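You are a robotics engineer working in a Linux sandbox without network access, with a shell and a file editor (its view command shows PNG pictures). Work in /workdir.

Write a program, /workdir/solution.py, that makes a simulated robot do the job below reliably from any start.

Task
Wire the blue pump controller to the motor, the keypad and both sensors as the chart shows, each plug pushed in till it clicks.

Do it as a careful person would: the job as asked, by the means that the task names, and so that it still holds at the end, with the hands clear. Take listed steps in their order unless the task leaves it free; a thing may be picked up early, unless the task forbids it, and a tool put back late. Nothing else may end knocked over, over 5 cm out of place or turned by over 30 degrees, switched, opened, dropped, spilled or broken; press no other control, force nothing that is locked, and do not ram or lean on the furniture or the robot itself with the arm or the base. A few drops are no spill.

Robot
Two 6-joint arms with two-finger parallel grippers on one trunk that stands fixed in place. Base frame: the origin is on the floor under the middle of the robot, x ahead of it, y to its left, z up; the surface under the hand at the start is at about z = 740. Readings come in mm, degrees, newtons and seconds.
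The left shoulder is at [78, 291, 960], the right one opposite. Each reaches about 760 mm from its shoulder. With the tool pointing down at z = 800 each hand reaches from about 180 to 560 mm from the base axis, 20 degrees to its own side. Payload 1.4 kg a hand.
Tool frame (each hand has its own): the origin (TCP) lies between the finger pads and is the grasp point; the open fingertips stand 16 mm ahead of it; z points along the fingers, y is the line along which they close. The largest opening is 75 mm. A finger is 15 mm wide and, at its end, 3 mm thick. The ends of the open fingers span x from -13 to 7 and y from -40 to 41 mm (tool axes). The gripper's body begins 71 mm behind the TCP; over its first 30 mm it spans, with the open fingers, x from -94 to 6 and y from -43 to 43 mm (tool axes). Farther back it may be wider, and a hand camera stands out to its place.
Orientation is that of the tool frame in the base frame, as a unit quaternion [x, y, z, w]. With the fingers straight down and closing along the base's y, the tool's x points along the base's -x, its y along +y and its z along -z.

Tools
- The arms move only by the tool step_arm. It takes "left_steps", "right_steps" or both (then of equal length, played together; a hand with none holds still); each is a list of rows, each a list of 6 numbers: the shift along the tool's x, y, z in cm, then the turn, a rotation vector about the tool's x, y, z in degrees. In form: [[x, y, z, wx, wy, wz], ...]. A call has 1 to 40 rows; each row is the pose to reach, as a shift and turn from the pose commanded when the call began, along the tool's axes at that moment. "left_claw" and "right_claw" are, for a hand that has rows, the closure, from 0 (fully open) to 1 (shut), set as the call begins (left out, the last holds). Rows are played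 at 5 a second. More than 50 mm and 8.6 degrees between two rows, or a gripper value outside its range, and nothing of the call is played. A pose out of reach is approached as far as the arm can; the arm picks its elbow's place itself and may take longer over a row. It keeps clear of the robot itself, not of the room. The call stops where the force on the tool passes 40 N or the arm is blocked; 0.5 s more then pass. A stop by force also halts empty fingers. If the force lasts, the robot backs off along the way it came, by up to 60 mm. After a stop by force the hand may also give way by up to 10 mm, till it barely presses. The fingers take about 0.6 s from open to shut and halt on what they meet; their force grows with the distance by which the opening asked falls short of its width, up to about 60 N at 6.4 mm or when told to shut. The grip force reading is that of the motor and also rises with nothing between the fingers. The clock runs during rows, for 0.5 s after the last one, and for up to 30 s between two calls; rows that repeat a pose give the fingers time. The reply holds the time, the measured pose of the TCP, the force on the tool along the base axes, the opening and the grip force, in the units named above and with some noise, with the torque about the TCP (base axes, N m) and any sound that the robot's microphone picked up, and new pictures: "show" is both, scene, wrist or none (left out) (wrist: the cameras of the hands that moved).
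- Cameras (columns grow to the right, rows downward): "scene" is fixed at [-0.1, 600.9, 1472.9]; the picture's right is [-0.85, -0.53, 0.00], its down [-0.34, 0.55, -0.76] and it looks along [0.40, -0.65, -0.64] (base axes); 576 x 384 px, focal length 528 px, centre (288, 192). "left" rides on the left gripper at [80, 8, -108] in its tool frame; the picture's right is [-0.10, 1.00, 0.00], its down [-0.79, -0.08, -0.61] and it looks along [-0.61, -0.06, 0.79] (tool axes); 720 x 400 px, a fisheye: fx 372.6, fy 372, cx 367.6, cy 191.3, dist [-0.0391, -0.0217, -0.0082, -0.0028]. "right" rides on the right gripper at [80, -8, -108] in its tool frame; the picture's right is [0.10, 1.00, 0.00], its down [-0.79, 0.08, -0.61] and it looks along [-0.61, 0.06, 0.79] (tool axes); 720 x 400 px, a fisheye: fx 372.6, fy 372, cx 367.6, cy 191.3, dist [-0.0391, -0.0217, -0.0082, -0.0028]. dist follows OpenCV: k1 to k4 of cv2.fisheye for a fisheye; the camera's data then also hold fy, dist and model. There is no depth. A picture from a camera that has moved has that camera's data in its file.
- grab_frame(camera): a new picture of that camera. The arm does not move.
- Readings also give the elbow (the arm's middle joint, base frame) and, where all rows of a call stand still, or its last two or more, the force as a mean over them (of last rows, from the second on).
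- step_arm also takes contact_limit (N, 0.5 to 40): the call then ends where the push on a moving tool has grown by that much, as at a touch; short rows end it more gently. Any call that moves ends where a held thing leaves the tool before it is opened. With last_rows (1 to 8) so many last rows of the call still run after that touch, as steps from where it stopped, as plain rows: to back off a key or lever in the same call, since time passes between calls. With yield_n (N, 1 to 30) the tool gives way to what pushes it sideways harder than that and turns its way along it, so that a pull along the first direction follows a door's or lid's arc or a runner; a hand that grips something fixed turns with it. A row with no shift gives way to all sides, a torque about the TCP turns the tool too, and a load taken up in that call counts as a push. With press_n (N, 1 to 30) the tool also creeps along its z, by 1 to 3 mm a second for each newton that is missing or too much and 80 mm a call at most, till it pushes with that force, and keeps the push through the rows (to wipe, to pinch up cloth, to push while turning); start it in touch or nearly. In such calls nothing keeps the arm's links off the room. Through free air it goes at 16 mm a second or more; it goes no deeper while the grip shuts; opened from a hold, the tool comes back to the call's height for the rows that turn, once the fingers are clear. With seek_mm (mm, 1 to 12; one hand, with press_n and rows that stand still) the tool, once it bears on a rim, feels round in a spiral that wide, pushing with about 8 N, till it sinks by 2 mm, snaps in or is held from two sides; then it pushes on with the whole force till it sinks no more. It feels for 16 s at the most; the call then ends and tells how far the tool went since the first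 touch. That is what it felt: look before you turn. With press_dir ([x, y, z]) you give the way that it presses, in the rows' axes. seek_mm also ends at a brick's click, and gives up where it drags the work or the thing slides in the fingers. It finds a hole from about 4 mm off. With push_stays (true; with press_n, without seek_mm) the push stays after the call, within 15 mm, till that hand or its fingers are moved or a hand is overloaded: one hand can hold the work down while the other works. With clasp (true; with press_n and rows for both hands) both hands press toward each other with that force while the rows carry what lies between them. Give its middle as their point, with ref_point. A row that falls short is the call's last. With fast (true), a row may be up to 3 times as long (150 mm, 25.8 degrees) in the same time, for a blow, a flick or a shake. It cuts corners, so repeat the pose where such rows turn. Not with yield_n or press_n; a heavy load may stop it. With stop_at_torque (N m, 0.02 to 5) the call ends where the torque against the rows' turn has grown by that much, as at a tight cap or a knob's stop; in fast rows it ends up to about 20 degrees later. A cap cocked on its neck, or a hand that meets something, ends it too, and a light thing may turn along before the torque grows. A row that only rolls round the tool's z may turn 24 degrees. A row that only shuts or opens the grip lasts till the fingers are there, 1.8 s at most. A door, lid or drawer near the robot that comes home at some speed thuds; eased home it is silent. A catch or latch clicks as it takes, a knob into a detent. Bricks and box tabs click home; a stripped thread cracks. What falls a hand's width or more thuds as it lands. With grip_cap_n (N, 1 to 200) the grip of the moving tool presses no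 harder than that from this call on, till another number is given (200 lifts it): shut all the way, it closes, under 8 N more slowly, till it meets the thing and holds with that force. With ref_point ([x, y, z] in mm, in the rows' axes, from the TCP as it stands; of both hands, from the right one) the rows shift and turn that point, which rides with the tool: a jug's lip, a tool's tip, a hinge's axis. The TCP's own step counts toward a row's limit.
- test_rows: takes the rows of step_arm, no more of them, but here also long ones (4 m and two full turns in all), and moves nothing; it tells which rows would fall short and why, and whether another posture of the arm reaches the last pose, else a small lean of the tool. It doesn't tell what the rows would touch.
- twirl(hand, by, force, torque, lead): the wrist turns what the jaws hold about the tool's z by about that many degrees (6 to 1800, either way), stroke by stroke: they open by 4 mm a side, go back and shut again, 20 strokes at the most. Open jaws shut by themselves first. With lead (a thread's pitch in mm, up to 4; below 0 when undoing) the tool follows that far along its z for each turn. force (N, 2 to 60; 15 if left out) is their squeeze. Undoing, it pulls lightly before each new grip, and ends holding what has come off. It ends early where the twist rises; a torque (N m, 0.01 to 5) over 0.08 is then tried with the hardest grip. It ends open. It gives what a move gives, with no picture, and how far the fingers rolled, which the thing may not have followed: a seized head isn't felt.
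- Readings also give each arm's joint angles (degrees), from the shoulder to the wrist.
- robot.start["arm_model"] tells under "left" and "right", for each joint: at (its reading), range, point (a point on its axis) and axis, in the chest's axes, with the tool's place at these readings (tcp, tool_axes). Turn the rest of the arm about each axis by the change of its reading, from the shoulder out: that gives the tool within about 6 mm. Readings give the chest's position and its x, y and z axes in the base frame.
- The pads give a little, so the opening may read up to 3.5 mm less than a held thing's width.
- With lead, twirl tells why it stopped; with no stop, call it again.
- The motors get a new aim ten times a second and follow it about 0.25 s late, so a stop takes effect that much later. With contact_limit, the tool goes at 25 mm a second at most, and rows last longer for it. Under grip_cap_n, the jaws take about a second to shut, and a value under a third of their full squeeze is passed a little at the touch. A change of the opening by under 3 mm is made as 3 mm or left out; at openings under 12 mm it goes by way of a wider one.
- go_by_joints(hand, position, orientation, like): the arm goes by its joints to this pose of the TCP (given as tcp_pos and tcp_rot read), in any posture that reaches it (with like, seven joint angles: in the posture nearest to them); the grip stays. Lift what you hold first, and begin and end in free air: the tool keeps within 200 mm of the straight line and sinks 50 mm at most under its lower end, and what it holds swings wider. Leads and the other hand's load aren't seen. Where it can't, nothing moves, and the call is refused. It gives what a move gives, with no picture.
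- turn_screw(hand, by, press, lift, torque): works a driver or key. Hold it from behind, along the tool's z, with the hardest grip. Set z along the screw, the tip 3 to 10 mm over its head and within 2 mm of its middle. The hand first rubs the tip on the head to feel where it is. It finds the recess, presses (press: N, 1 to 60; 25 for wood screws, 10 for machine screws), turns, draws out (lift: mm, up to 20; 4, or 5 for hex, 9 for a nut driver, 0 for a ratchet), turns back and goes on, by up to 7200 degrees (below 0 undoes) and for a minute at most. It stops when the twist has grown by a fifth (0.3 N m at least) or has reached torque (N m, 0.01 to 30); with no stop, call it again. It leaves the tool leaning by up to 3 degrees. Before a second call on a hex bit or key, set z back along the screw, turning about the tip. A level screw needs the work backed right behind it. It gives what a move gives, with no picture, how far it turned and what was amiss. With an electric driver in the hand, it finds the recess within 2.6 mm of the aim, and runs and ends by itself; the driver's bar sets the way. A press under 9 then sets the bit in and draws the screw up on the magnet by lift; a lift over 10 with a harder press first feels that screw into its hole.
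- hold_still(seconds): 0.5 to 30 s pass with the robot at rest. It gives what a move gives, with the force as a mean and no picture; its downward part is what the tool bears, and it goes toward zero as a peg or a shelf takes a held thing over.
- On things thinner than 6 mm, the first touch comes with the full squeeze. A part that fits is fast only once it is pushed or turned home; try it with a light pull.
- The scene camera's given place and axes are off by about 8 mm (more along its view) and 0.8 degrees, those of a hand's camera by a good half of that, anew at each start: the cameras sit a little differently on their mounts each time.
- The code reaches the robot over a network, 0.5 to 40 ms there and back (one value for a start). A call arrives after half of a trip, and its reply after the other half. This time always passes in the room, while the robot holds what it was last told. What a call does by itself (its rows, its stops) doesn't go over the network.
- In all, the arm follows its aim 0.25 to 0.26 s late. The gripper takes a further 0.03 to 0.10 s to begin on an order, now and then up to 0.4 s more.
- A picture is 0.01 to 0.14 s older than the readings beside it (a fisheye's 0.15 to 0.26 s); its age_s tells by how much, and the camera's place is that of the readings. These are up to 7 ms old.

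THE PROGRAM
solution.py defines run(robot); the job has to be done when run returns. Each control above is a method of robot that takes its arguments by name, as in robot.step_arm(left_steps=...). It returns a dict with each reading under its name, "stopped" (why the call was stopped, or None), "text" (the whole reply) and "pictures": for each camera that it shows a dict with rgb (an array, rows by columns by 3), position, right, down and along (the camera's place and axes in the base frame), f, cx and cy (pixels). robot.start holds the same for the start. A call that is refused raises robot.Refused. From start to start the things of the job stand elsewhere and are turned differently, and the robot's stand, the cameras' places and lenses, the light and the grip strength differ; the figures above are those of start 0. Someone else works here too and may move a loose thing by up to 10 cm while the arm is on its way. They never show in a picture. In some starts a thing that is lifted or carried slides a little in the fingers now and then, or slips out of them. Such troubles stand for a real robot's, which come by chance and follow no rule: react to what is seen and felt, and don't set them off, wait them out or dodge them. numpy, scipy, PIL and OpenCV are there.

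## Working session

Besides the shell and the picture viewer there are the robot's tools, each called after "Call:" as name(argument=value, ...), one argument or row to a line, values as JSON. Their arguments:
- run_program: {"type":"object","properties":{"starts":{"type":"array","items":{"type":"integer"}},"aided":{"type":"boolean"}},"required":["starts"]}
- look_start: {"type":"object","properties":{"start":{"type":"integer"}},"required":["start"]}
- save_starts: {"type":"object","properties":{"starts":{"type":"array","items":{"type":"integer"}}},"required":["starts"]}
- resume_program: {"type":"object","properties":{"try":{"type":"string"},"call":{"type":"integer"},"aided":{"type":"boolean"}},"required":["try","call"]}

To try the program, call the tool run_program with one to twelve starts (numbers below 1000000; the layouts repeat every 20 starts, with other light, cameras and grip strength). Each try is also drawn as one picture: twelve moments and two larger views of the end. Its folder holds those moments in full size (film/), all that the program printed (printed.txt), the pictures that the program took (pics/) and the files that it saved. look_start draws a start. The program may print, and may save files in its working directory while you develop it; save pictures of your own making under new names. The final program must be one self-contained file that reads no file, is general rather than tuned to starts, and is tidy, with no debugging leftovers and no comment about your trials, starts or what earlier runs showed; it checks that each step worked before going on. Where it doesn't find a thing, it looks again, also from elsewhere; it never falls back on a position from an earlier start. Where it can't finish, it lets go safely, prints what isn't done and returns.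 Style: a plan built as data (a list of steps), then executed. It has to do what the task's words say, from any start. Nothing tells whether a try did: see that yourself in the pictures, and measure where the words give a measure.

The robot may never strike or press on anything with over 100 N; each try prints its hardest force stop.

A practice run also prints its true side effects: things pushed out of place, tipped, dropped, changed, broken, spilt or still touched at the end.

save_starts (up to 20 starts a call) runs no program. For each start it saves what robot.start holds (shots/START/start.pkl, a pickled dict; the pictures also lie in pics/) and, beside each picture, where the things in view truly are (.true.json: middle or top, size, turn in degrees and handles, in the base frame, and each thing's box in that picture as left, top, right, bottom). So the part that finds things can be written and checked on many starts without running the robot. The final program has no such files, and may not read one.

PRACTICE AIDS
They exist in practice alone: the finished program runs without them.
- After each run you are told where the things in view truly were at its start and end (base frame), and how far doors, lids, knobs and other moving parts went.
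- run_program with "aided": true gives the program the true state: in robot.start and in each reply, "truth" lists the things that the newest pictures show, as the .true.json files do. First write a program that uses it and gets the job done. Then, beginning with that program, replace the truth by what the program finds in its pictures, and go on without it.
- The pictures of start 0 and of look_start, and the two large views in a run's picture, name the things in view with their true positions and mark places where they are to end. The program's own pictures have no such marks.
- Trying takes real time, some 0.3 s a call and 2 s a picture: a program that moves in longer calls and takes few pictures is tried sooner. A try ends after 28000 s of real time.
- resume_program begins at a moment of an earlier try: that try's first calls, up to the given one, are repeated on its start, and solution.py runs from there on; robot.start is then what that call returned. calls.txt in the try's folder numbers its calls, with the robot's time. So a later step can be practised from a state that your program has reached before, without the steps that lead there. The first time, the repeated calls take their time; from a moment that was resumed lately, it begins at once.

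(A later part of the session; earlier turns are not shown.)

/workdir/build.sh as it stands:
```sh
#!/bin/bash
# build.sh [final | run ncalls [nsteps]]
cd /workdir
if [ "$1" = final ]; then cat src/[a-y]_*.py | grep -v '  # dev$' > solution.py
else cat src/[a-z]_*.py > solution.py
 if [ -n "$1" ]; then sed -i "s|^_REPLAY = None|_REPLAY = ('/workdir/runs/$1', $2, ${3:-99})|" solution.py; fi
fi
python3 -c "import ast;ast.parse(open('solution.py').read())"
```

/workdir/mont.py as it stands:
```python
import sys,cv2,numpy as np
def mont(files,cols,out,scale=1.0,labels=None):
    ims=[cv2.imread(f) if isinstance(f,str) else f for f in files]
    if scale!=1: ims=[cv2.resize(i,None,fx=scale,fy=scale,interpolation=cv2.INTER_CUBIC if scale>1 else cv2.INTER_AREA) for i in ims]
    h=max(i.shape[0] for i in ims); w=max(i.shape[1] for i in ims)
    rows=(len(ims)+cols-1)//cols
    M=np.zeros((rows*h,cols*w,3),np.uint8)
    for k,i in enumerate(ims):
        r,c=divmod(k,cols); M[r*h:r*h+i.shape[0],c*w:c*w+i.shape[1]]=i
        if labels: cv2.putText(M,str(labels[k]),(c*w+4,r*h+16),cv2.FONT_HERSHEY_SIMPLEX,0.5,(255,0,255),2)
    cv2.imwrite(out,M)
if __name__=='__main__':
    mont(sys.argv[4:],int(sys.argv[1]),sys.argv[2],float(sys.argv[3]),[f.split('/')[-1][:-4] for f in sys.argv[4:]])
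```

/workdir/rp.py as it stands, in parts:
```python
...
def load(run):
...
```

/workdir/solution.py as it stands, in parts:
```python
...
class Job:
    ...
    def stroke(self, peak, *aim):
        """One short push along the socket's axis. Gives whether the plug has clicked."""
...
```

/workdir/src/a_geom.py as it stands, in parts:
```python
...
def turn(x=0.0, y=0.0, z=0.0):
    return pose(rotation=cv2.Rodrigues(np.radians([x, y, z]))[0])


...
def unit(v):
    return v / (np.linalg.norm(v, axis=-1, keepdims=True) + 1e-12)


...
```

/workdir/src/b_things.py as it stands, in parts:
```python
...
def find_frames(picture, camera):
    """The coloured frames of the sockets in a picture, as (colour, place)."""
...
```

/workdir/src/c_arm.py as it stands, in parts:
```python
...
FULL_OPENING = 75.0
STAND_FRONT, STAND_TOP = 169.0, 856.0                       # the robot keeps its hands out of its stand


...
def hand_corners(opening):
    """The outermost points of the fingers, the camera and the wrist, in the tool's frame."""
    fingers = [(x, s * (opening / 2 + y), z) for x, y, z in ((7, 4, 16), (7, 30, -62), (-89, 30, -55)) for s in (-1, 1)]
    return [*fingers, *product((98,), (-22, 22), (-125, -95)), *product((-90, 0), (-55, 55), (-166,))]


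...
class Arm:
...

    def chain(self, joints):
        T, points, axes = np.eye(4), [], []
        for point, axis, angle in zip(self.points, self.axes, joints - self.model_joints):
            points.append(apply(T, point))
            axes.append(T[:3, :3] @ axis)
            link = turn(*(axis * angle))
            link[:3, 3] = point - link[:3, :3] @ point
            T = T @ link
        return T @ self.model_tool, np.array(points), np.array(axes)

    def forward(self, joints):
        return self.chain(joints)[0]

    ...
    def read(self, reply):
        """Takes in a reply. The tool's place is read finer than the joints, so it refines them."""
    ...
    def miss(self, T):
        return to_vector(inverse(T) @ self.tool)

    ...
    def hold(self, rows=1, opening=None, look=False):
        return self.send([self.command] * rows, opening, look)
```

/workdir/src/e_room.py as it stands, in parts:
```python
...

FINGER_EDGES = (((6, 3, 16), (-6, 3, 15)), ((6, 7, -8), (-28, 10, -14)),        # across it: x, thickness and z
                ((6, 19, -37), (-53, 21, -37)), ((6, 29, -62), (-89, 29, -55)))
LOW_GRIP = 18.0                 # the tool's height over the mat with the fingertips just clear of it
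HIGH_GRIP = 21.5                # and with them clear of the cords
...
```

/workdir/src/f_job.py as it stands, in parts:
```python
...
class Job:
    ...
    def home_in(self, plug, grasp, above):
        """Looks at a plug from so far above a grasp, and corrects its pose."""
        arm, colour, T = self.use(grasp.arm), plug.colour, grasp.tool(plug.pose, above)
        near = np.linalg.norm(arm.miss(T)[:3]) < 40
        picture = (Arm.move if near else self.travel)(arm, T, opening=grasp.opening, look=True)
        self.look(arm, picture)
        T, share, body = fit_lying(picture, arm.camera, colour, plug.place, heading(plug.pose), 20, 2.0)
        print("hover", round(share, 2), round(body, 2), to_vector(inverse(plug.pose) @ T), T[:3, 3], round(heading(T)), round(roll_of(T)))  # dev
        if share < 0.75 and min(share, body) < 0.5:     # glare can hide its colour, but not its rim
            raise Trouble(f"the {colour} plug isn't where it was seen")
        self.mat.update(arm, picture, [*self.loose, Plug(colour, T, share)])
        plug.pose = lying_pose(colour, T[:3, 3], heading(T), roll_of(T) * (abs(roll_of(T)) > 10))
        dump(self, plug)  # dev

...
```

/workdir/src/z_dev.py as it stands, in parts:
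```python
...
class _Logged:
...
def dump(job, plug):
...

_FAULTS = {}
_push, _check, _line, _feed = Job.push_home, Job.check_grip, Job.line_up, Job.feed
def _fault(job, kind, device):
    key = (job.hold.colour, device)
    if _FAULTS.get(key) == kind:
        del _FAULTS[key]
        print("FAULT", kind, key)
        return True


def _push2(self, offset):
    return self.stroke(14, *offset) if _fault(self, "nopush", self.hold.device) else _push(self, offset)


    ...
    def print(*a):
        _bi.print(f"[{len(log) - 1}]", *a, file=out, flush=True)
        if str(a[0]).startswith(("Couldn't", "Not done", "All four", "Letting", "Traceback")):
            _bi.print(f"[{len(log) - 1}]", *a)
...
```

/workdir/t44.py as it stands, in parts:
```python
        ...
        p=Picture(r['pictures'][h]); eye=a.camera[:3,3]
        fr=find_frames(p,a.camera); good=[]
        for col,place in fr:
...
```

```bash
cd /workdir && python3 - <<'E'
def sub(f,a,b):
    s=open(f).read(); assert s.count(a)==1,(f,a,s.count(a)); open(f,'w').write(s.replace(a,b))
E='''FINGER_EDGES = (((6, 3, 16), (-6, 3, 15)), ((6, 7, -8), (-28, 10, -14)),        # across it: x, thickness and z
                ((6, 19, -37), (-53, 21, -37)), ((6, 29, -62), (-89, 29, -55)))
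'''
sub('src/e_room.py',E,'')
sub('src/c_arm.py','''STAND_FRONT, STAND_TOP = 169.0, 856.0                       # the robot keeps its hands out of its stand
''','''STAND_FRONT, STAND_TOP = 170.0, 858.0                       # the robot keeps its hands out of its stand
FINGER_EDGES = (((6, 3, 16), (-6, 3, 15)), ((6, 7, -8), (-28, 10, -14)),        # from tip to root: x, thickness and z
                ((6, 19, -37), (-53, 21, -37)), ((6, 29, -62), (-89, 29, -55)))
''')
sub('src/c_arm.py','''for x, y, z in ((7, 4, 16), (7, 30, -62), (-89, 30, -55)) for s in (-1, 1)]''','''for x, y, z in chain(*FINGER_EDGES) for s in (-1, 1)]''')
s=open('src/c_arm.py').read(); s=s.replace('def chain(self','def linkage(self').replace('self.chain(','self.linkage('); open('src/c_arm.py','w').write(s)
sub('src/f_job.py','''        near = np.linalg.norm(arm.miss(T)[:3]) < 40
''','''        near = np.linalg.norm(arm.miss(T)[:3]) < 40
        if T[0, 3] < STAND_FRONT + 90:      # the robot keeps clear of its stand by the opening that a move begins with
            arm.hold(3, opening=grasp.opening)
''')
E
./build.sh; sleep 420; cat tmp/t44_*.txt | wc -l; grep -h ODD tmp/t44_*.txt
```

```text
549
ODD 024_start0 11 red [525.  68. 788.] nearest 2.1 controller yellow same colour 2.3
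ODD 024_start2 2 white [519.  89. 770.] nearest 5.9 controller red same colour 8.1
ODD 024_start2 2 red [530. 135. 769.] nearest 5.1 controller yellow same colour 7.9
ODD 024_start2 2 blue [519.  43. 764.] nearest 6.3 controller white same colour 8.2
ODD 024_start2 2 blue [508. -67. 756.] nearest 8.1 pressure sensor blue same colour 8.1
ODD 024_start2 3 red [503. 138. 771.] nearest 8.1 controller red same colour 8.1
ODD 024_start2 3 yellow [513. 179. 769.] nearest 8.1 controller yellow same colour 8.1
ODD 024_start2 9 white [532.  90. 804.] nearest 1.6 controller red same colour 7.2
ODD 024_start2 9 red [532. 138. 805.] nearest 1.9 controller yellow same colour 6.8
ODD 024_start2 9 blue [532.  41. 802.] nearest 1.3 controller white same colour 7.2
ODD 024_start2 10 white [533.  88. 802.] nearest 1.1 controller red same colour 7.7
ODD 024_start2 10 red [533. 136. 804.] nearest 1.5 controller yellow same colour 7.5
ODD 024_start2 10 blue [533.  40. 801.] nearest 1.3 controller white same colour 7.9
ODD 024_start2 11 white [528.  74. 804.] nearest 1.7 controller red same colour 6.5
ODD 024_start2 11 red [528. 122. 805.] nearest 2.0 controller yellow same colour 6.1
ODD 024_start2 11 white [ 546. -203.  791.] nearest 8.5 flow sensor white same colour 8.5
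ODD 024_start2 11 blue [528.  27. 803.] nearest 1.7 controller white same colour 7.0
ODD 024_start2 11 blue [546. -80. 793.] nearest 8.2 pressure sensor blue same colour 8.2
ODD 022_start6 11 red [458.  57. 779.] nearest 3.8 controller yellow same colour 3.9
ODD 024_start10 11 red [478. -37. 793.] nearest 2.1 controller yellow same colour 2.2
ODD 020_start12 4 white [469.  36. 803.] nearest 2.7 controller blue same colour 2.8
ODD 020_start12 11 red [505.  73. 791.] nearest 3.2 controller white same colour 3.4
ODD 024_start16 11 yellow [480.  96. 791.] nearest 2.0 controller red same colour 2.6
ODD 023_start18 9 red [480.  80. 789.] nearest 2.9 controller yellow same colour 3.3
ODD 023_start18 11 red [475.  70. 786.] nearest 2.0 controller yellow same colour 2.7
ODD 030_start20 9 white [520.  30. 793.] nearest 3.2 controller red same colour 3.6
ODD 030_start20 9 red [520.  77. 792.] nearest 2.5 controller yellow same colour 3.6
ODD 030_start20 10 red [529.  80. 789.] nearest 3.1 controller yellow same colour 3.4
ODD 030_start20 11 red [521.  65. 789.] nearest 2.0 controller yellow same colour 2.7
ODD 030_start22 2 white [521.  88. 769.] nearest 5.7 controller red same colour 7.8
ODD 030_start22 2 blue [510. -70. 754.] nearest 8.0 pressure sensor blue same colour 8.0
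ODD 030_start22 2 red [533. 134. 768.] nearest 4.9 controller yellow same colour 7.5
ODD 030_start22 2 blue [510.  45. 770.] nearest 6.2 controller white same colour 8.0
ODD 030_start22 9 white [523.  84. 806.] nearest 1.5 controller red same colour 7.1
ODD 030_start22 9 red [523. 132. 807.] nearest 2.0 controller yellow same colour 6.9
ODD 030_start22 9 blue [535.  44. 799.] nearest 1.2 controller white same colour 7.2
ODD 030_start22 10 white [536.  92. 799.] nearest 1.0 controller red same colour 7.7
ODD 030_start22 10 red [525. 132. 807.] nearest 1.5 controller yellow same colour 7.5
ODD 030_start22 10 blue [536.  43. 798.] nearest 1.1 controller white same colour 7.8
ODD 030_start22 11 white [528.  77. 802.] nearest 1.6 controller red same colour 6.4
ODD 030_start22 11 white [ 547. -202.  790.] nearest 8.6 flow sensor white same colour 8.6
ODD 030_start22 11 red [528. 126. 803.] nearest 2.0 controller yellow same colour 6.1
ODD 030_start22 11 blue [528.  29. 802.] nearest 1.6 controller white same colour 6.9
ODD 028_start26 11 red [468.  70. 772.] nearest 3.9 controller yellow same colour 4.0
ODD 028_start32 11 yellow [489.  97. 797.] nearest 2.6 controller red same colour 3.3
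ODD 032_start36 11 yellow [486. 107. 788.] nearest 2.2 controller red same colour 2.5
ODD 028_start38 9 red [471.  72. 796.] nearest 2.8 controller yellow same colour 3.4
ODD 028_start38 11 red [474.  69. 788.] nearest 1.9 controller yellow same colour 2.6
ODD 034_start45 11 white [523. -29. 781.] nearest 3.3 controller red same colour 3.6
ODD 034_start45 11 red [523.  21. 780.] nearest 2.6 controller yellow same colour 3.6
ODD 034_start47 11 red [507. -33. 794.] nearest 3.6 controller white same colour 3.7
ODD 034_start52 11 yellow [490. 101. 798.] nearest 2.9 controller red same colour 3.4
ODD 024_start5 11 red [523.  18. 781.] nearest 2.7 controller yellow same colour 3.4
ODD 024_start9 2 red [533. 139. 780.] nearest 2.1 controller yellow same colour 8.1
ODD 024_start9 2 white [533.  93. 779.] nearest 2.0 controller red same colour 8.1
ODD 024_start9 2 yellow [533. 186. 781.] nearest 8.1 controller yellow same colour 8.1
ODD 024_start9 2 blue [533.  47. 778.] nearest 1.8 controller white same colour 7.9
ODD 024_start9 3 yellow [532. 297. 774.] nearest 8.1 keypad yellow same colour 8.1
ODD 024_start9 3 white [532.  91. 772.] nearest 3.0 controller red same colour 6.5
ODD 024_start9 3 red [532. 136. 772.] nearest 3.6 controller yellow same colour 6.8
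ODD 024_start9 3 red [521. 411. 782.] nearest 8.2 motor red same colour 8.2
ODD 024_start9 3 blue [532.  46. 772.] nearest 2.5 controller white same colour 6.1
ODD 024_start9 4 white [539.  87. 771.] nearest 2.4 controller red same colour 4.9
ODD 024_start9 4 red [539. 132. 771.] nearest 3.2 controller yellow same colour 5.3
ODD 024_start9 4 red [530. 410. 776.] nearest 9.1 motor red same colour 9.1
ODD 024_start9 4 blue [530.  56. 776.] nearest 1.9 controller white same colour 4.6
ODD 024_start9 9 blue [550.  51. 820.] nearest 5.9 controller white same colour 10.2
ODD 024_start9 9 blue [550. -69. 808.] nearest 10.6 pressure sensor blue same colour 10.6
ODD 024_start9 9 white [ 550. -192.  795.] nearest 9.8 flow sensor white same colour 9.8
ODD 024_start9 9 white [563. 110. 820.] nearest 6.1 controller red same colour 9.8
ODD 024_start9 10 red [551. 152. 817.] nearest 5.5 controller yellow same colour 10.8
ODD 024_start9 10 blue [551. -69. 790.] nearest 9.9 pressure sensor blue same colour 9.9
ODD 024_start9 10 blue [539.  50. 811.] nearest 4.4 controller white same colour 10.9
ODD 024_start9 10 white [ 539. -189.  781.] nearest 8.1 flow sensor white same colour 8.1
ODD 024_start9 10 white [539.  98. 817.] nearest 5.1 controller red same colour 11.1
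ODD 024_start9 11 blue [546.  51. 816.] nearest 5.7 controller white same colour 11.5
ODD 024_start9 11 blue [546. -68. 802.] nearest 11.0 pressure sensor blue same colour 11.0
ODD 024_start9 11 white [546.  99. 821.] nearest 6.1 controller red same colour 11.3
ODD 024_start9 11 white [ 546. -190.  788.] nearest 9.2 flow sensor white same colour 9.2
ODD 024_start11 2 white [548. -68. 778.] nearest 2.3 controller red same colour 4.3
ODD 024_start11 2 red [535. -14. 784.] nearest 3.1 controller yellow same colour 4.4
ODD 024_start11 2 blue [ 548. -115.  778.] nearest 1.5 controller white same colour 4.3
ODD 024_start11 3 white [548. -69. 779.] nearest 2.7 controller red same colour 4.5
ODD 024_start11 3 red [536. -16. 785.] nearest 3.6 controller yellow same colour 4.6
ODD 024_start11 3 blue [ 548. -116.  779.] nearest 1.8 controller white same colour 4.4
ODD 024_start11 4 white [551. -75. 777.] nearest 1.3 controller red same colour 4.0
ODD 024_start11 4 red [542. -18. 781.] nearest 2.4 controller yellow same colour 4.1
ODD 024_start11 4 blue [532. -94. 786.] nearest 0.4 controller white same colour 3.9
ODD 024_start11 9 white [538. -59. 797.] nearest 3.4 controller red same colour 6.1
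ODD 024_start11 9 red [538. -11. 800.] nearest 3.2 controller yellow same colour 6.0
ODD 024_start11 9 blue [ 538. -107.  794.] nearest 3.5 controller white same colour 6.1
ODD 024_start11 10 red [534. -20. 810.] nearest 4.0 controller yellow same colour 5.7
ODD 024_start11 10 white [534. -67. 808.] nearest 4.4 controller red same colour 5.9
ODD 024_start11 10 blue [ 546. -109.  800.] nearest 4.8 controller white same colour 6.2
ODD 024_start11 11 white [539. -73. 806.] nearest 4.4 controller red same colour 4.4
ODD 024_start11 11 red [530. -37. 810.] nearest 3.7 controller yellow same colour 4.1
ODD 022_start19 2 red [483. 224. 773.] nearest 11.0 motor red same colour 11.0
ODD 022_start19 2 yellow [483. 106. 771.] nearest 10.9 keypad yellow same colour 10.9
ODD 022_start19 2 red [483. -52. 768.] nearest 3.7 controller yellow same colour 8.6
ODD 022_start19 2 white [ 492. -106.  760.] nearest 3.6 controller red same colour 8.1
ODD 022_start19 2 yellow [483.  -7. 769.] nearest 9.3 controller yellow same colour 9.3
ODD 022_start19 2 blue [ 483. -140.  767.] nearest 3.5 controller white same colour 7.5
ODD 022_start19 3 red [487. -54. 770.] nearest 3.2 controller yellow same colour 9.6
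ODD 022_start19 3 yellow [487. 107. 775.] nearest 10.7 keypad yellow same colour 10.7
ODD 022_start19 3 white [487. -99. 769.] nearest 3.2 controller red same colour 9.1
ODD 022_start19 3 red [487. 227. 778.] nearest 9.8 motor red same colour 9.8
ODD 022_start19 3 blue [ 487. -144.  768.] nearest 3.4 controller white same colour 8.6
ODD 022_start19 3 yellow [487.  -8. 772.] nearest 10.1 controller yellow same colour 10.1
ODD 022_start19 4 red [493. -62. 762.] nearest 3.8 controller yellow same colour 7.9
ODD 022_start19 4 white [ 493. -107.  761.] nearest 3.8 controller red same colour 7.4
ODD 022_start19 4 yellow [484.  -8. 767.] nearest 8.7 controller yellow same colour 8.7
ODD 022_start19 4 red [484. 219. 771.] nearest 12.0 motor red same colour 12.0
ODD 022_start19 4 yellow [484. 102. 769.] nearest 10.8 keypad yellow same colour 10.8
ODD 022_start19 9 blue [ 486. -157.  796.] nearest 2.1 controller white same colour 9.9
ODD 022_start19 9 yellow [486. -17. 804.] nearest 9.7 controller yellow same colour 9.7
ODD 022_start19 9 red [486. -64. 801.] nearest 2.3 controller yellow same colour 10.0
ODD 022_start19 9 white [ 496. -110.  792.] nearest 2.2 controller red same colour 10.0
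ODD 022_start19 9 yellow [486.  98. 811.] nearest 5.8 motor red same colour 8.4
ODD 022_start19 9 blue [ 496. -278.  782.] nearest 8.6 pressure sensor blue same colour 8.6
ODD 022_start19 9 white [ 496. -400.  775.] nearest 7.1 pressure sensor blue same colour 7.2
ODD 022_start19 10 blue [ 494. -166.  803.] nearest 4.2 controller white same colour 8.3
ODD 022_start19 10 white [ 494. -119.  804.] nearest 3.8 controller red same colour 7.6
ODD 022_start19 10 red [494. -71. 806.] nearest 3.4 controller yellow same colour 7.1
ODD 022_start19 10 white [ 505. -409.  789.] nearest 8.4 flow sensor white same colour 8.4
ODD 022_start19 10 blue [ 505. -285.  793.] nearest 8.9 pressure sensor blue same colour 8.9
ODD 022_start19 11 white [ 491. -128.  798.] nearest 3.0 controller red same colour 4.2
ODD 022_start19 11 blue [ 491. -177.  798.] nearest 4.2 controller white same colour 4.8
ODD 022_start19 11 red [491. -80. 798.] nearest 2.2 controller yellow same colour 3.7
ODD 022_start19 11 white [ 501. -415.  794.] nearest 9.8 flow sensor white same colour 9.8
ODD 032_start25 11 white [523. -32. 782.] nearest 3.2 controller red same colour 3.5
ODD 032_start25 11 red [523.  17. 780.] nearest 2.7 controller yellow same colour 3.6
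ODD 033_start29 2 white [542.  90. 774.] nearest 1.8 controller red same colour 7.9
ODD 033_start29 2 blue [542.  43. 773.] nearest 1.6 controller white same colour 7.9
ODD 033_start29 2 red [530. 138. 782.] nearest 1.9 controller yellow same colour 8.1
ODD 033_start29 3 white [541.  85. 767.] nearest 2.7 controller red same colour 6.6
ODD 033_start29 3 yellow [530. 297. 776.] nearest 8.1 keypad yellow same colour 8.1
ODD 033_start29 3 red [530. 417. 777.] nearest 8.1 motor red same colour 8.1
ODD 033_start29 3 red [530. 138. 775.] nearest 3.2 controller yellow same colour 7.0
ODD 033_start29 3 blue [541.  39. 767.] nearest 2.2 controller white same colour 6.3
ODD 033_start29 4 white [544.  81. 770.] nearest 2.2 controller red same colour 4.9
ODD 033_start29 4 red [544. 127. 770.] nearest 2.9 controller yellow same colour 5.3
ODD 033_start29 4 red [534. 410. 774.] nearest 8.8 motor red same colour 8.8
ODD 033_start29 4 blue [534.  50. 774.] nearest 1.9 controller white same colour 4.8
ODD 033_start29 9 blue [557. -68. 805.] nearest 10.3 pressure sensor blue same colour 10.3
ODD 033_start29 9 blue [557.  55. 817.] nearest 5.8 controller white same colour 10.0
ODD 033_start29 9 white [ 557. -193.  792.] nearest 9.7 flow sensor white same colour 9.7
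ODD 033_start29 9 white [557. 104. 821.] nearest 5.8 controller red same colour 9.5
ODD 033_start29 10 red [543. 148. 820.] nearest 5.4 controller yellow same colour 10.6
ODD 033_start29 10 blue [543.  52. 808.] nearest 4.1 controller white same colour 10.6
ODD 033_start29 10 white [ 543. -190.  778.] nearest 8.0 flow sensor white same colour 8.0
ODD 033_start29 10 blue [543. -67. 793.] nearest 9.6 pressure sensor blue same colour 9.6
ODD 033_start29 11 white [549. 101. 820.] nearest 6.1 controller red same colour 11.1
ODD 033_start29 11 blue [538.  48. 820.] nearest 5.7 controller white same colour 11.3
ODD 033_start29 11 blue [549. -68. 800.] nearest 10.7 pressure sensor blue same colour 10.7
ODD 033_start29 11 white [ 549. -192.  786.] nearest 9.0 flow sensor white same colour 9.0
ODD 033_start29 11 red [562. 159. 820.] nearest 6.3 controller yellow same colour 10.7
ODD 032_start31 2 white [546. -68. 777.] nearest 2.3 controller red same colour 4.2
ODD 032_start31 2 red [546. -20. 777.] nearest 3.1 controller yellow same colour 4.4
ODD 032_start31 2 blue [ 546. -115.  778.] nearest 1.6 controller white same colour 4.1
ODD 032_start31 3 red [536. -17. 783.] nearest 3.7 controller yellow same colour 4.4
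ODD 032_start31 3 white [547. -70. 777.] nearest 2.7 controller red same colour 4.4
ODD 032_start31 3 blue [ 536. -108.  784.] nearest 1.9 controller white same colour 4.3
ODD 032_start31 4 white [540. -62. 781.] nearest 1.3 controller red same colour 3.9
ODD 032_start31 4 red [540. -17. 780.] nearest 2.3 controller yellow same colour 4.1
ODD 032_start31 4 blue [531. -93. 785.] nearest 0.4 controller white same colour 3.9
ODD 032_start31 9 white [536. -60. 797.] nearest 3.5 controller red same colour 6.2
ODD 032_start31 9 red [536. -12. 800.] nearest 3.2 controller yellow same colour 6.2
ODD 032_start31 9 blue [ 536. -107.  795.] nearest 3.6 controller white same colour 6.4
ODD 032_start31 10 white [533. -68. 808.] nearest 4.4 controller red same colour 6.1
ODD 032_start31 10 red [533. -21. 810.] nearest 3.9 controller yellow same colour 5.8
ODD 032_start31 10 blue [ 544. -110.  800.] nearest 4.9 controller white same colour 6.4
ODD 032_start31 11 white [536. -75. 806.] nearest 4.4 controller red same colour 4.5
ODD 032_start31 11 red [536. -26. 808.] nearest 3.7 controller yellow same colour 4.4
ODD 028_start37 10 yellow [547. -47. 790.] nearest 2.3 controller red same colour 2.7
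ODD 028_start39 2 red [477. 222. 778.] nearest 10.3 motor red same colour 10.3
ODD 028_start39 2 yellow [486. 106. 769.] nearest 10.1 keypad yellow same colour 10.1
ODD 028_start39 2 red [486. -53. 767.] nearest 3.3 controller yellow same colour 8.5
ODD 028_start39 2 white [486. -98. 766.] nearest 3.3 controller red same colour 8.0
ODD 028_start39 2 yellow [486.  -8. 768.] nearest 8.9 controller yellow same colour 8.9
ODD 028_start39 2 blue [ 486. -142.  766.] nearest 3.4 controller white same colour 7.6
ODD 028_start39 3 red [493. -56. 767.] nearest 2.8 controller yellow same colour 9.4
ODD 028_start39 3 yellow [482. 107. 778.] nearest 10.1 keypad yellow same colour 10.1
ODD 028_start39 3 white [ 493. -102.  766.] nearest 3.0 controller red same colour 9.1
ODD 028_start39 3 red [482. 226. 781.] nearest 9.4 motor red same colour 9.4
ODD 028_start39 3 yellow [493.  -9. 768.] nearest 9.8 controller yellow same colour 9.8
ODD 028_start39 3 blue [ 493. -148.  765.] nearest 3.2 controller white same colour 8.6
ODD 028_start39 4 red [497. -63. 761.] nearest 3.6 controller yellow same colour 8.2
ODD 028_start39 4 white [ 497. -109.  760.] nearest 3.7 controller red same colour 7.7
ODD 028_start39 4 yellow [487. -10. 767.] nearest 8.6 controller yellow same colour 8.6
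ODD 028_start39 4 red [487. 220. 770.] nearest 11.1 motor red same colour 11.1
ODD 028_start39 4 yellow [487. 102. 768.] nearest 10.4 keypad yellow same colour 10.4
ODD 028_start39 9 blue [ 487. -157.  796.] nearest 2.4 controller white same colour 9.9
ODD 028_start39 9 yellow [487. -17. 804.] nearest 9.4 controller yellow same colour 9.4
ODD 028_start39 9 red [487. -64. 801.] nearest 2.5 controller yellow same colour 9.7
ODD 028_start39 9 white [ 498. -110.  792.] nearest 2.5 controller red same colour 9.9
ODD 028_start39 9 yellow [487.  99. 811.] nearest 5.8 motor red same colour 8.2
ODD 028_start39 9 blue [ 498. -279.  782.] nearest 8.5 pressure sensor blue same colour 8.5
ODD 028_start39 9 white [ 508. -414.  767.] nearest 7.3 pressure sensor blue same colour 7.3
ODD 028_start39 10 white [ 496. -118.  804.] nearest 3.9 controller red same colour 7.4
ODD 028_start39 10 blue [ 496. -166.  802.] nearest 4.3 controller white same colour 7.9
ODD 028_start39 10 red [496. -70. 806.] nearest 3.5 controller yellow same colour 6.9
ODD 028_start39 10 white [ 507. -410.  788.] nearest 8.4 flow sensor white same colour 8.4
ODD 028_start39 10 blue [ 507. -285.  792.] nearest 8.8 pressure sensor blue same colour 8.8
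ODD 028_start39 11 white [ 491. -130.  799.] nearest 3.3 controller red same colour 4.1
ODD 028_start39 11 blue [ 491. -178.  799.] nearest 4.4 controller white same colour 4.8
ODD 028_start39 11 red [491. -82. 799.] nearest 2.4 controller yellow same colour 3.6
ODD 028_start39 11 white [ 500. -415.  794.] nearest 9.9 flow sensor white same colour 9.9
ODD 034_start51 2 white [543. -64. 782.] nearest 2.2 controller red same colour 4.4
ODD 034_start51 2 red [543. -17. 781.] nearest 2.9 controller yellow same colour 4.5
ODD 034_start51 2 blue [ 543. -110.  782.] nearest 1.4 controller white same colour 4.3
ODD 034_start51 3 white [543. -65. 782.] nearest 2.5 controller red same colour 4.5
ODD 034_start51 3 red [543. -18. 782.] nearest 3.4 controller yellow same colour 4.7
ODD 034_start51 3 blue [ 543. -111.  783.] nearest 1.7 controller white same colour 4.5
ODD 034_start51 4 white [548. -70. 779.] nearest 1.1 controller red same colour 4.1
ODD 034_start51 4 red [548. -24. 779.] nearest 2.2 controller yellow same colour 4.1
ODD 034_start51 9 white [533. -60. 799.] nearest 3.4 controller red same colour 6.3
ODD 034_start51 9 red [533. -13. 802.] nearest 3.2 controller yellow same colour 6.1
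ODD 034_start51 9 blue [ 533. -107.  796.] nearest 3.4 controller white same colour 6.3
ODD 034_start51 10 white [541. -62. 803.] nearest 4.3 controller red same colour 6.0
ODD 034_start51 10 red [541. -13. 805.] nearest 3.7 controller yellow same colour 5.7
ODD 034_start51 10 blue [ 541. -110.  801.] nearest 4.7 controller white same colour 6.3
ODD 034_start51 11 white [535. -75. 806.] nearest 4.2 controller red same colour 4.5
ODD 034_start51 11 red [535. -26. 807.] nearest 3.4 controller yellow same colour 4.2
ODD 034_start58 9 red [469.  70. 797.] nearest 2.8 controller yellow same colour 3.4
ODD 034_start58 11 red [471.  65. 789.] nearest 2.0 controller yellow same colour 2.6
```

```bash
cd /workdir && python3 - <<'E'
s=open('t44.py').read()
a=s.index("        fr=find_frames")
s=s[:a]+'''        res.append((run,i,eye,socks,find_frames(p,a.camera)))
pickle.dump(res,open(f'tmp/t44_{part}.pkl','wb'))
'''
open('t44.py','w').write(s)
E
cat > t46.py <<'E'
from dev import *
import collections
res=sum((pickle.load(open(f'tmp/t44_{p}.pkl','rb')) for p in (0,1)),[])
n=0; cnt=collections.Counter(); first=collections.Counter()
for run,i,eye,socks,fr in res:
    if not fr: print('none',run,i); continue
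    best=None
    for col,pl in fr:
        for nm,cc,q in socks:
            if cc!=col: continue
            a,b=unit(pl-eye),unit(q-eye)
            if np.linalg.norm(a-b)>0.25: continue
            R=turn(*np.degrees(np.cross(a,b)))[:3,:3]
            m=[min((np.degrees(np.linalg.norm(R@unit(p2-eye)-unit(q2-eye))),n2) for n2,c2,q2 in socks if c2==c) for c,p2 in fr]
            sc=sum(min(e,5) for e,_ in m)
            if best is None or sc<best[0]: best=(sc,m)
    for (e,nm),(c,p2) in zip(best[1],fr):
        n+=1; cnt[nm]+=1
        if e>4.5: print('OUT',run,i,c,p2.round(),round(e,1),nm)
    first[i in (2,9),sum(nm=='controller' for _,nm in best[1])]+=1
print(len(res),n,cnt,sorted(first.items()))
E
(python3 t44.py 0 > tmp/t44_0.txt 2>&1 &) ; python3 t44.py 1 > tmp/t44_1.txt 2>&1; sleep 30; python3 t46.py | tail -30
```

```text
OUT 022_start6 9 white [ 523. -262.  790.] 5.1 flow sensor
OUT 022_start6 10 white [ 531. -262.  792.] 4.7 flow sensor
OUT 022_start6 11 white [ 503. -256.  793.] 4.9 flow sensor
OUT 028_start26 9 white [ 516. -259.  794.] 5.1 flow sensor
OUT 028_start26 10 white [ 521. -258.  796.] 4.6 flow sensor
OUT 028_start26 11 white [ 506. -258.  791.] 4.7 flow sensor
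OUT 022_start19 11 white [ 501. -415.  794.] 5.8 flow sensor
OUT 028_start39 11 white [ 500. -415.  794.] 6.6 flow sensor
OUT 034_start46 9 white [ 519. -262.  791.] 4.9 flow sensor
OUT 034_start46 10 white [ 525. -261.  792.] 4.6 flow sensor
OUT 034_start46 11 white [ 500. -256.  793.] 4.7 flow sensor
324 1891 Counter({'controller': 1220, 'keypad': 193, 'flow sensor': 163, 'motor': 161, 'pressure sensor': 154}) [((False, 2), 1), ((False, 3), 67), ((False, 4), 148), ((True, 2), 2), ((True, 3), 3), ((True, 4), 103)]
```

Call:
run_program(
  starts=[52,72,40,42,44,49,54,56,57,59,61,70],
  aided=true,
)

```text
start 52: the program ran to its end; ended at 565 s after 210 calls; force stops 0; side effects: none; picture: runs/036_start52/film.png
truly, at the start (base frame, mm): red lead middle [265.0, 384.0, 742.0]; red plug middle [277.0, 252.0, 748.0], turned -165.0 degrees; red plug middle [319.0, 263.0, 748.0], turned -165.0 degrees; yellow lead middle [436.0, 158.0, 743.0]; yellow plug middle [401.0, 55.0, 747.0], turned 173.0 degrees; yellow plug middle [445.0, 50.0, 747.0], turned 173.0 degrees; blue lead middle [388.0, -214.0, 743.0]; blue plug middle [392.0, -106.0, 747.0], turned -14.0 degrees; blue plug middle [434.0, -118.0, 747.0], turned -15.0 degrees; white lead middle [323.0, -140.0, 742.0]; white plug middle [284.0, -15.0, 747.0], turned 8.0 degrees; white plug middle [328.0, -8.0, 747.0], turned 8.0 degrees
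truly, at the end (base frame, mm): red lead middle [370.0, 217.0, 762.0]; red plug middle [475.0, 74.0, 785.0], turned -90.0 degrees; red plug middle [475.0, 360.0, 785.0], turned -90.0 degrees; yellow lead middle [374.0, 182.0, 763.0]; yellow plug middle [475.0, 122.0, 785.0], turned -90.0 degrees; yellow plug middle [475.0, 240.0, 785.0], turned -90.0 degrees; blue lead middle [374.0, -81.0, 763.0]; blue plug middle [474.0, -22.0, 785.0], turned -90.0 degrees; blue plug middle [474.0, -140.0, 785.0], turned -90.0 degrees; white lead middle [370.0, -117.0, 763.0]; white plug middle [474.0, 26.0, 785.0], turned -90.0 degrees; white plug middle [474.0, -260.0, 785.0], turned -90.0 degrees
[210] All four leads are plugged in.

start 72: the program ran to its end; ended at 569 s after 214 calls; force stops 0; side effects: none; picture: runs/036_start72/film.png
truly, at the start (base frame, mm): red lead middle [265.0, 384.0, 742.0]; red plug middle [277.0, 252.0, 748.0], turned -165.0 degrees; red plug middle [319.0, 263.0, 748.0], turned -165.0 degrees; yellow lead middle [436.0, 158.0, 743.0]; yellow plug middle [401.0, 55.0, 747.0], turned 173.0 degrees; yellow plug middle [445.0, 50.0, 747.0], turned 173.0 degrees; blue lead middle [388.0, -214.0, 743.0]; blue plug middle [392.0, -106.0, 747.0], turned -14.0 degrees; blue plug middle [434.0, -118.0, 747.0], turned -15.0 degrees; white lead middle [323.0, -140.0, 742.0]; white plug middle [284.0, -15.0, 747.0], turned 8.0 degrees; white plug middle [328.0, -8.0, 747.0], turned 8.0 degrees
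truly, at the end (base frame, mm): red lead middle [370.0, 217.0, 762.0]; red plug middle [475.0, 74.0, 784.0], turned -90.0 degrees; red plug middle [475.0, 360.0, 785.0], turned -90.0 degrees; yellow lead middle [375.0, 186.0, 762.0]; yellow plug middle [475.0, 122.0, 785.0], turned -90.0 degrees; yellow plug middle [475.0, 240.0, 785.0], turned -90.0 degrees; blue lead middle [374.0, -81.0, 764.0]; blue plug middle [474.0, -22.0, 785.0], turned -90.0 degrees; blue plug middle [474.0, -140.0, 785.0], turned -90.0 degrees; white lead middle [370.0, -117.0, 764.0]; white plug middle [473.0, 26.0, 786.0], turned -90.0 degrees; white plug middle [474.0, -260.0, 785.0], turned -90.0 degrees
[214] All four leads are plugged in.

start 40: the program ran to its end; ended at 599 s after 215 calls; force stops 0; side effects: none; picture: runs/036_start40/film.png
truly, at the start (base frame, mm): red lead middle [351.0, 233.0, 742.0]; red plug middle [323.0, 103.0, 748.0], turned 177.0 degrees; red plug middle [367.0, 101.0, 748.0], turned 177.0 degrees; yellow lead middle [426.0, 293.0, 743.0]; yellow plug middle [422.0, 184.0, 747.0], turned -170.0 degrees; yellow plug middle [465.0, 192.0, 747.0], turned -170.0 degrees; blue lead middle [426.0, -41.0, 743.0]; blue plug middle [421.0, 66.0, 747.0], turned -9.0 degrees; blue plug middle [465.0, 59.0, 747.0], turned -10.0 degrees; white lead middle [455.0, -206.0, 743.0]; white plug middle [421.0, -78.0, 747.0], turned 6.0 degrees; white plug middle [465.0, -74.0, 747.0], turned 5.0 degrees
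truly, at the end (base frame, mm): red lead middle [419.0, 217.0, 762.0]; red plug middle [525.0, 74.0, 785.0], turned -90.0 degrees; red plug middle [525.0, 360.0, 785.0], turned -90.0 degrees; yellow lead middle [424.0, 181.0, 763.0]; yellow plug middle [526.0, 122.0, 785.0], turned -90.0 degrees; yellow plug middle [526.0, 240.0, 785.0], turned -90.0 degrees; blue lead middle [424.0, -81.0, 763.0]; blue plug middle [524.0, -22.0, 785.0], turned -90.0 degrees; blue plug middle [524.0, -140.0, 785.0], turned -90.0 degrees; white lead middle [425.0, -115.0, 766.0]; white plug middle [524.0, 26.0, 785.0], turned -90.0 degrees; white plug middle [524.0, -260.0, 785.0], turned -90.0 degrees
[215] All four leads are plugged in.

start 42: the program ran to its end; ended at 596 s after 219 calls; force stops 0; side effects: none; picture: runs/036_start42/film.png
truly, at the start (base frame, mm): red lead middle [392.0, 304.0, 742.0]; red plug middle [333.0, 185.0, 748.0], turned 163.0 degrees; red plug middle [375.0, 172.0, 748.0], turned 163.0 degrees; yellow lead middle [463.0, 238.0, 743.0]; yellow plug middle [428.0, 135.0, 747.0], turned 172.0 degrees; yellow plug middle [471.0, 129.0, 747.0], turned 172.0 degrees; blue lead middle [457.0, -73.0, 743.0]; blue plug middle [439.0, 32.0, 747.0], turned -2.0 degrees; blue plug middle [483.0, 31.0, 747.0], turned -2.0 degrees; white lead middle [360.0, -35.0, 742.0]; white plug middle [311.0, 87.0, 747.0], turned 12.0 degrees; white plug middle [354.0, 97.0, 747.0], turned 12.0 degrees
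truly, at the end (base frame, mm): red lead middle [420.0, 267.0, 763.0]; red plug middle [525.0, 124.0, 785.0], turned -90.0 degrees; red plug middle [525.0, 410.0, 785.0], turned -90.0 degrees; yellow lead middle [424.0, 231.0, 763.0]; yellow plug middle [526.0, 172.0, 785.0], turned -90.0 degrees; yellow plug middle [526.0, 290.0, 785.0], turned -90.0 degrees; blue lead middle [424.0, -31.0, 763.0]; blue plug middle [524.0, 28.0, 785.0], turned -90.0 degrees; blue plug middle [524.0, -90.0, 785.0], turned -90.0 degrees; white lead middle [420.0, -67.0, 763.0]; white plug middle [524.0, 76.0, 785.0], turned -90.0 degrees; white plug middle [524.0, -210.0, 785.0], turned -90.0 degrees
[219] All four leads are plugged in.

start 44: the program ran to its end; ended at 576 s after 211 calls; force stops 0; side effects: none; picture: runs/036_start44/film.png
truly, at the start (base frame, mm): red lead middle [329.0, 218.0, 744.0]; red plug middle [257.0, 105.0, 748.0], turned 156.0 degrees; red plug middle [297.0, 89.0, 749.0], turned 159.0 degrees; yellow lead middle [348.0, 112.0, 743.0]; yellow plug middle [338.0, 4.0, 747.0], turned -173.0 degrees; yellow plug middle [381.0, 9.0, 747.0], turned -174.0 degrees; blue lead middle [447.0, -262.0, 743.0]; blue plug middle [388.0, -172.0, 747.0], turned 22.0 degrees; blue plug middle [428.0, -156.0, 747.0], turned 22.0 degrees; white lead middle [342.0, -218.0, 742.0]; white plug middle [276.0, -104.0, 747.0], turned 21.0 degrees; white plug middle [317.0, -89.0, 747.0], turned 21.0 degrees
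truly, at the end (base frame, mm): red lead middle [369.0, 117.0, 763.0]; red plug middle [475.0, -26.0, 785.0], turned -90.0 degrees; red plug middle [475.0, 260.0, 785.0], turned -90.0 degrees; yellow lead middle [374.0, 81.0, 763.0]; yellow plug middle [476.0, 22.0, 785.0], turned -90.0 degrees; yellow plug middle [475.0, 140.0, 785.0], turned -90.0 degrees; blue lead middle [374.0, -181.0, 763.0]; blue plug middle [474.0, -122.0, 785.0], turned -90.0 degrees; blue plug middle [474.0, -240.0, 785.0], turned -90.0 degrees; white lead middle [370.0, -217.0, 763.0]; white plug middle [474.0, -74.0, 785.0], turned -90.0 degrees; white plug middle [474.0, -360.0, 785.0], turned -90.0 degrees
[211] All four leads are plugged in.

start 49: the program ran to its end; ended at 552 s after 202 calls; force stops 0; side effects: none; picture: runs/036_start49/film.png
truly, at the start (base frame, mm): red lead middle [288.0, 289.0, 742.0]; red plug middle [299.0, 156.0, 748.0], turned -166.0 degrees; red plug middle [342.0, 167.0, 748.0], turned -166.0 degrees; yellow lead middle [457.0, 249.0, 743.0]; yellow plug middle [421.0, 146.0, 747.0], turned 173.0 degrees; yellow plug middle [465.0, 141.0, 747.0], turned 173.0 degrees; blue lead middle [383.0, -61.0, 743.0]; blue plug middle [397.0, 45.0, 747.0], turned -19.0 degrees; blue plug middle [438.0, 30.0, 747.0], turned -19.0 degrees; white lead middle [237.0, -95.0, 735.0]; white plug middle [300.0, 21.0, 747.0], turned -38.0 degrees; white plug middle [334.0, -7.0, 747.0], turned -38.0 degrees
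truly, at the end (base frame, mm): red lead middle [419.0, 267.0, 763.0]; red plug middle [525.0, 124.0, 785.0], turned -90.0 degrees; red plug middle [525.0, 410.0, 785.0], turned -90.0 degrees; yellow lead middle [424.0, 231.0, 763.0]; yellow plug middle [525.0, 172.0, 785.0], turned -90.0 degrees; yellow plug middle [525.0, 290.0, 785.0], turned -90.0 degrees; blue lead middle [424.0, -31.0, 763.0]; blue plug middle [524.0, 28.0, 785.0], turned -90.0 degrees; blue plug middle [524.0, -90.0, 785.0], turned -90.0 degrees; white lead middle [420.0, -67.0, 763.0]; white plug middle [524.0, 76.0, 785.0], turned -90.0 degrees; white plug middle [524.0, -210.0, 785.0], turned -90.0 degrees
[202] All four leads are plugged in.

start 54: the program ran to its end; ended at 550 s after 202 calls; force stops 0; side effects: none; picture: runs/036_start54/film.png
truly, at the start (base frame, mm): red lead middle [256.0, 297.0, 741.0]; red plug middle [292.0, 168.0, 748.0], turned -155.0 degrees; red plug middle [332.0, 187.0, 748.0], turned -155.0 degrees; yellow lead middle [477.0, 253.0, 743.0]; yellow plug middle [418.0, 161.0, 747.0], turned 159.0 degrees; yellow plug middle [459.0, 146.0, 747.0], turned 159.0 degrees; blue lead middle [455.0, -59.0, 743.0]; blue plug middle [442.0, 47.0, 747.0], turned -5.0 degrees; blue plug middle [486.0, 43.0, 747.0], turned -5.0 degrees; white lead middle [273.0, -36.0, 742.0]; white plug middle [291.0, 94.0, 747.0], turned -18.0 degrees; white plug middle [333.0, 81.0, 747.0], turned -18.0 degrees
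truly, at the end (base frame, mm): red lead middle [419.0, 267.0, 762.0]; red plug middle [525.0, 124.0, 784.0], turned -90.0 degrees; red plug middle [525.0, 410.0, 785.0], turned -90.0 degrees; yellow lead middle [424.0, 231.0, 763.0]; yellow plug middle [525.0, 172.0, 784.0], turned -90.0 degrees; yellow plug middle [526.0, 290.0, 785.0], turned -90.0 degrees; blue lead middle [424.0, -31.0, 763.0]; blue plug middle [524.0, 28.0, 785.0], turned -90.0 degrees; blue plug middle [524.0, -90.0, 785.0], turned -90.0 degrees; white lead middle [419.0, -67.0, 763.0]; white plug middle [524.0, 76.0, 785.0], turned -90.0 degrees; white plug middle [524.0, -210.0, 785.0], turned -91.0 degrees
[202] All four leads are plugged in.

start 56: the program ran to its end; ended at 612 s after 222 calls; force stops 0; side effects: none; picture: runs/036_start56/film.png
truly, at the start (base frame, mm): red lead middle [294.0, 280.0, 742.0]; red plug middle [284.0, 147.0, 748.0], turned -175.0 degrees; red plug middle [328.0, 152.0, 748.0], turned -175.0 degrees; yellow lead middle [367.0, 151.0, 743.0]; yellow plug middle [386.0, 42.0, 747.0], turned -152.0 degrees; yellow plug middle [425.0, 63.0, 747.0], turned -152.0 degrees; blue lead middle [361.0, -161.0, 745.0]; blue plug middle [366.0, -48.0, 747.0], turned -10.0 degrees; blue plug middle [406.0, -72.0, 747.0], turned -8.0 degrees; white lead middle [325.0, -186.0, 742.0]; white plug middle [263.0, -71.0, 747.0], turned 19.0 degrees; white plug middle [304.0, -56.0, 747.0], turned 15.0 degrees
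truly, at the end (base frame, mm): red lead middle [369.0, 217.0, 762.0]; red plug middle [475.0, 74.0, 785.0], turned -90.0 degrees; red plug middle [475.0, 360.0, 785.0], turned -90.0 degrees; yellow lead middle [375.0, 188.0, 763.0]; yellow plug middle [476.0, 122.0, 785.0], turned -90.0 degrees; yellow plug middle [475.0, 240.0, 785.0], turned -90.0 degrees; blue lead middle [374.0, -81.0, 763.0]; blue plug middle [474.0, -22.0, 785.0], turned -90.0 degrees; blue plug middle [474.0, -140.0, 785.0], turned -90.0 degrees; white lead middle [370.0, -117.0, 763.0]; white plug middle [474.0, 26.0, 785.0], turned -90.0 degrees; white plug middle [474.0, -260.0, 785.0], turned -90.0 degrees
[222] All four leads are plugged in.

start 57: the program ran to its end; ended at 557 s after 203 calls; force stops 0; side effects: none; picture: runs/036_start57/film.png
truly, at the start (base frame, mm): red lead middle [317.0, 129.0, 742.0]; red plug middle [290.0, -1.0, 748.0], turned 178.0 degrees; red plug middle [334.0, -3.0, 748.0], turned 178.0 degrees; yellow lead middle [497.0, 139.0, 743.0]; yellow plug middle [440.0, 46.0, 747.0], turned 160.0 degrees; yellow plug middle [482.0, 31.0, 747.0], turned 160.0 degrees; blue lead middle [402.0, -177.0, 743.0]; blue plug middle [383.0, -71.0, 747.0], turned -2.0 degrees; blue plug middle [427.0, -73.0, 747.0], turned -2.0 degrees; white lead middle [294.0, -316.0, 742.0]; white plug middle [274.0, -186.0, 747.0], turned -1.0 degrees; white plug middle [318.0, -186.0, 747.0], turned -1.0 degrees
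truly, at the end (base frame, mm): red lead middle [419.0, 66.0, 762.0]; red plug middle [525.0, -76.0, 785.0], turned -90.0 degrees; red plug middle [525.0, 210.0, 785.0], turned -90.0 degrees; yellow lead middle [424.0, 31.0, 763.0]; yellow plug middle [525.0, -28.0, 785.0], turned -90.0 degrees; yellow plug middle [525.0, 90.0, 785.0], turned -90.0 degrees; blue lead middle [424.0, -231.0, 763.0]; blue plug middle [524.0, -172.0, 785.0], turned -90.0 degrees; blue plug middle [524.0, -290.0, 785.0], turned -90.0 degrees; white lead middle [419.0, -267.0, 763.0]; white plug middle [524.0, -124.0, 785.0], turned -90.0 degrees; white plug middle [524.0, -410.0, 785.0], turned -90.0 degrees
[203] All four leads are plugged in.

start 59: the program ran to its end; ended at 638 s after 235 calls; force stops 0; side effects: none; picture: runs/036_start59/film.png
truly, at the start (base frame, mm): red lead middle [283.0, 41.0, 742.0]; red plug middle [316.0, -87.0, 748.0], turned -156.0 degrees; red plug middle [357.0, -70.0, 748.0], turned -156.0 degrees; yellow lead middle [428.0, 57.0, 743.0]; yellow plug middle [404.0, -49.0, 747.0], turned 179.0 degrees; yellow plug middle [448.0, -50.0, 747.0], turned 179.0 degrees; blue lead middle [394.0, -389.0, 743.0]; blue plug middle [376.0, -284.0, 747.0], turned -2.0 degrees; blue plug middle [420.0, -285.0, 747.0], turned -2.0 degrees; white lead middle [342.0, -333.0, 742.0]; white plug middle [327.0, -202.0, 747.0], turned -3.0 degrees; white plug middle [371.0, -205.0, 747.0], turned -3.0 degrees
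truly, at the end (base frame, mm): red lead middle [369.0, 66.0, 763.0]; red plug middle [475.0, -76.0, 785.0], turned -90.0 degrees; red plug middle [475.0, 210.0, 785.0], turned -90.0 degrees; yellow lead middle [374.0, 31.0, 763.0]; yellow plug middle [475.0, -28.0, 785.0], turned -90.0 degrees; yellow plug middle [475.0, 90.0, 785.0], turned -90.0 degrees; blue lead middle [374.0, -231.0, 763.0]; blue plug middle [474.0, -172.0, 785.0], turned -90.0 degrees; blue plug middle [474.0, -290.0, 785.0], turned -90.0 degrees; white lead middle [370.0, -267.0, 763.0]; white plug middle [474.0, -124.0, 785.0], turned -90.0 degrees; white plug middle [474.0, -410.0, 785.0], turned -90.0 degrees
[235] All four leads are plugged in.

start 61: the program ran to its end; ended at 555 s after 201 calls; force stops 0; side effects: none; picture: runs/036_start61/film.png
truly, at the start (base frame, mm): red lead middle [257.0, 322.0, 741.0]; red plug middle [309.0, 200.0, 748.0], turned -147.0 degrees; red plug middle [346.0, 224.0, 748.0], turned -147.0 degrees; yellow lead middle [498.0, 180.0, 743.0]; yellow plug middle [436.0, 94.0, 747.0], turned 151.0 degrees; yellow plug middle [474.0, 72.0, 747.0], turned 151.0 degrees; blue lead middle [406.0, -157.0, 743.0]; blue plug middle [398.0, -50.0, 747.0], turned -7.0 degrees; blue plug middle [442.0, -56.0, 747.0], turned -7.0 degrees; white lead middle [320.0, -84.0, 742.0]; white plug middle [293.0, 45.0, 747.0], turned 2.0 degrees; white plug middle [337.0, 47.0, 747.0], turned 2.0 degrees
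truly, at the end (base frame, mm): red lead middle [420.0, 216.0, 763.0]; red plug middle [525.0, 74.0, 785.0], turned -90.0 degrees; red plug middle [525.0, 360.0, 785.0], turned -90.0 degrees; yellow lead middle [424.0, 177.0, 763.0]; yellow plug middle [525.0, 122.0, 785.0], turned -90.0 degrees; yellow plug middle [525.0, 240.0, 785.0], turned -90.0 degrees; blue lead middle [424.0, -81.0, 763.0]; blue plug middle [524.0, -22.0, 785.0], turned -90.0 degrees; blue plug middle [524.0, -140.0, 785.0], turned -90.0 degrees; white lead middle [420.0, -117.0, 763.0]; white plug middle [524.0, 26.0, 785.0], turned -90.0 degrees; white plug middle [524.0, -260.0, 785.0], turned -90.0 degrees
[201] All four leads are plugged in.

start 70: the program ran to its end; ended at 564 s after 209 calls; force stops 0; side effects: none; picture: runs/036_start70/film.png
truly, at the start (base frame, mm): red lead middle [254.0, 175.0, 742.0]; red plug middle [239.0, 43.0, 748.0], turned -177.0 degrees; red plug middle [283.0, 45.0, 748.0], turned -177.0 degrees; yellow lead middle [420.0, 154.0, 743.0]; yellow plug middle [387.0, 50.0, 747.0], turned 174.0 degrees; yellow plug middle [431.0, 46.0, 747.0], turned 174.0 degrees; blue lead middle [400.0, -220.0, 743.0]; blue plug middle [380.0, -115.0, 747.0], turned -1.0 degrees; blue plug middle [424.0, -116.0, 747.0], turned -1.0 degrees; white lead middle [254.0, -221.0, 742.0]; white plug middle [258.0, -90.0, 747.0], turned -11.0 degrees; white plug middle [301.0, -98.0, 747.0], turned -11.0 degrees
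truly, at the end (base frame, mm): red lead middle [369.0, 116.0, 763.0]; red plug middle [475.0, -26.0, 785.0], turned -90.0 degrees; red plug middle [475.0, 260.0, 785.0], turned -89.0 degrees; yellow lead middle [374.0, 81.0, 763.0]; yellow plug middle [476.0, 22.0, 785.0], turned -90.0 degrees; yellow plug middle [475.0, 140.0, 785.0], turned -90.0 degrees; blue lead middle [374.0, -181.0, 763.0]; blue plug middle [474.0, -122.0, 785.0], turned -90.0 degrees; blue plug middle [474.0, -240.0, 785.0], turned -90.0 degrees; white lead middle [370.0, -217.0, 763.0]; white plug middle [474.0, -74.0, 785.0], turned -90.0 degrees; white plug middle [473.0, -360.0, 784.0], turned -90.0 degrees
[209] All four leads are plugged in.
```

```bash
cd /workdir && python3 - <<'E'
def sub(f,a,b):
    s=open(f).read(); assert s.count(a)==1,(f,a,s.count(a)); open(f,'w').write(s.replace(a,b))
sub('src/z_dev.py','''    if _FAULTS.get(key) == kind:
        del _FAULTS[key]
''','''    if _FAULTS.get(key, [])[:1] == [kind]:
        del _FAULTS[key][0]
''')
sub('src/z_dev.py','''def _push2(self, offset):
''','''_stroke = Job.stroke


def _push2(self, offset):
    if _fault(self, "halfway", self.hold.device):
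        self.stroke(14, *offset)
        def skip(*a):
            del self.stroke
        self.stroke = skip
        return True
''')
E
./build.sh; sed -i 's|^_FAULTS = {}|_FAULTS = {("white","flow sensor"):["halfway"],("red","motor"):["slid","drop far"],("blue","pressure sensor"):["slid","slid"],("yellow","keypad"):["drop near","slid"],("yellow","controller"):["halfway"],("red","controller"):["halfway"],("blue","controller"):["drop near"],("white","controller"):["drop far","slid"]}|' solution.py; grep -n "^_FAULTS" solution.py | cut -c1-80
```

```text
1752:_FAULTS = {("white","flow sensor"):["halfway"],("red","motor"):["slid","dro
```

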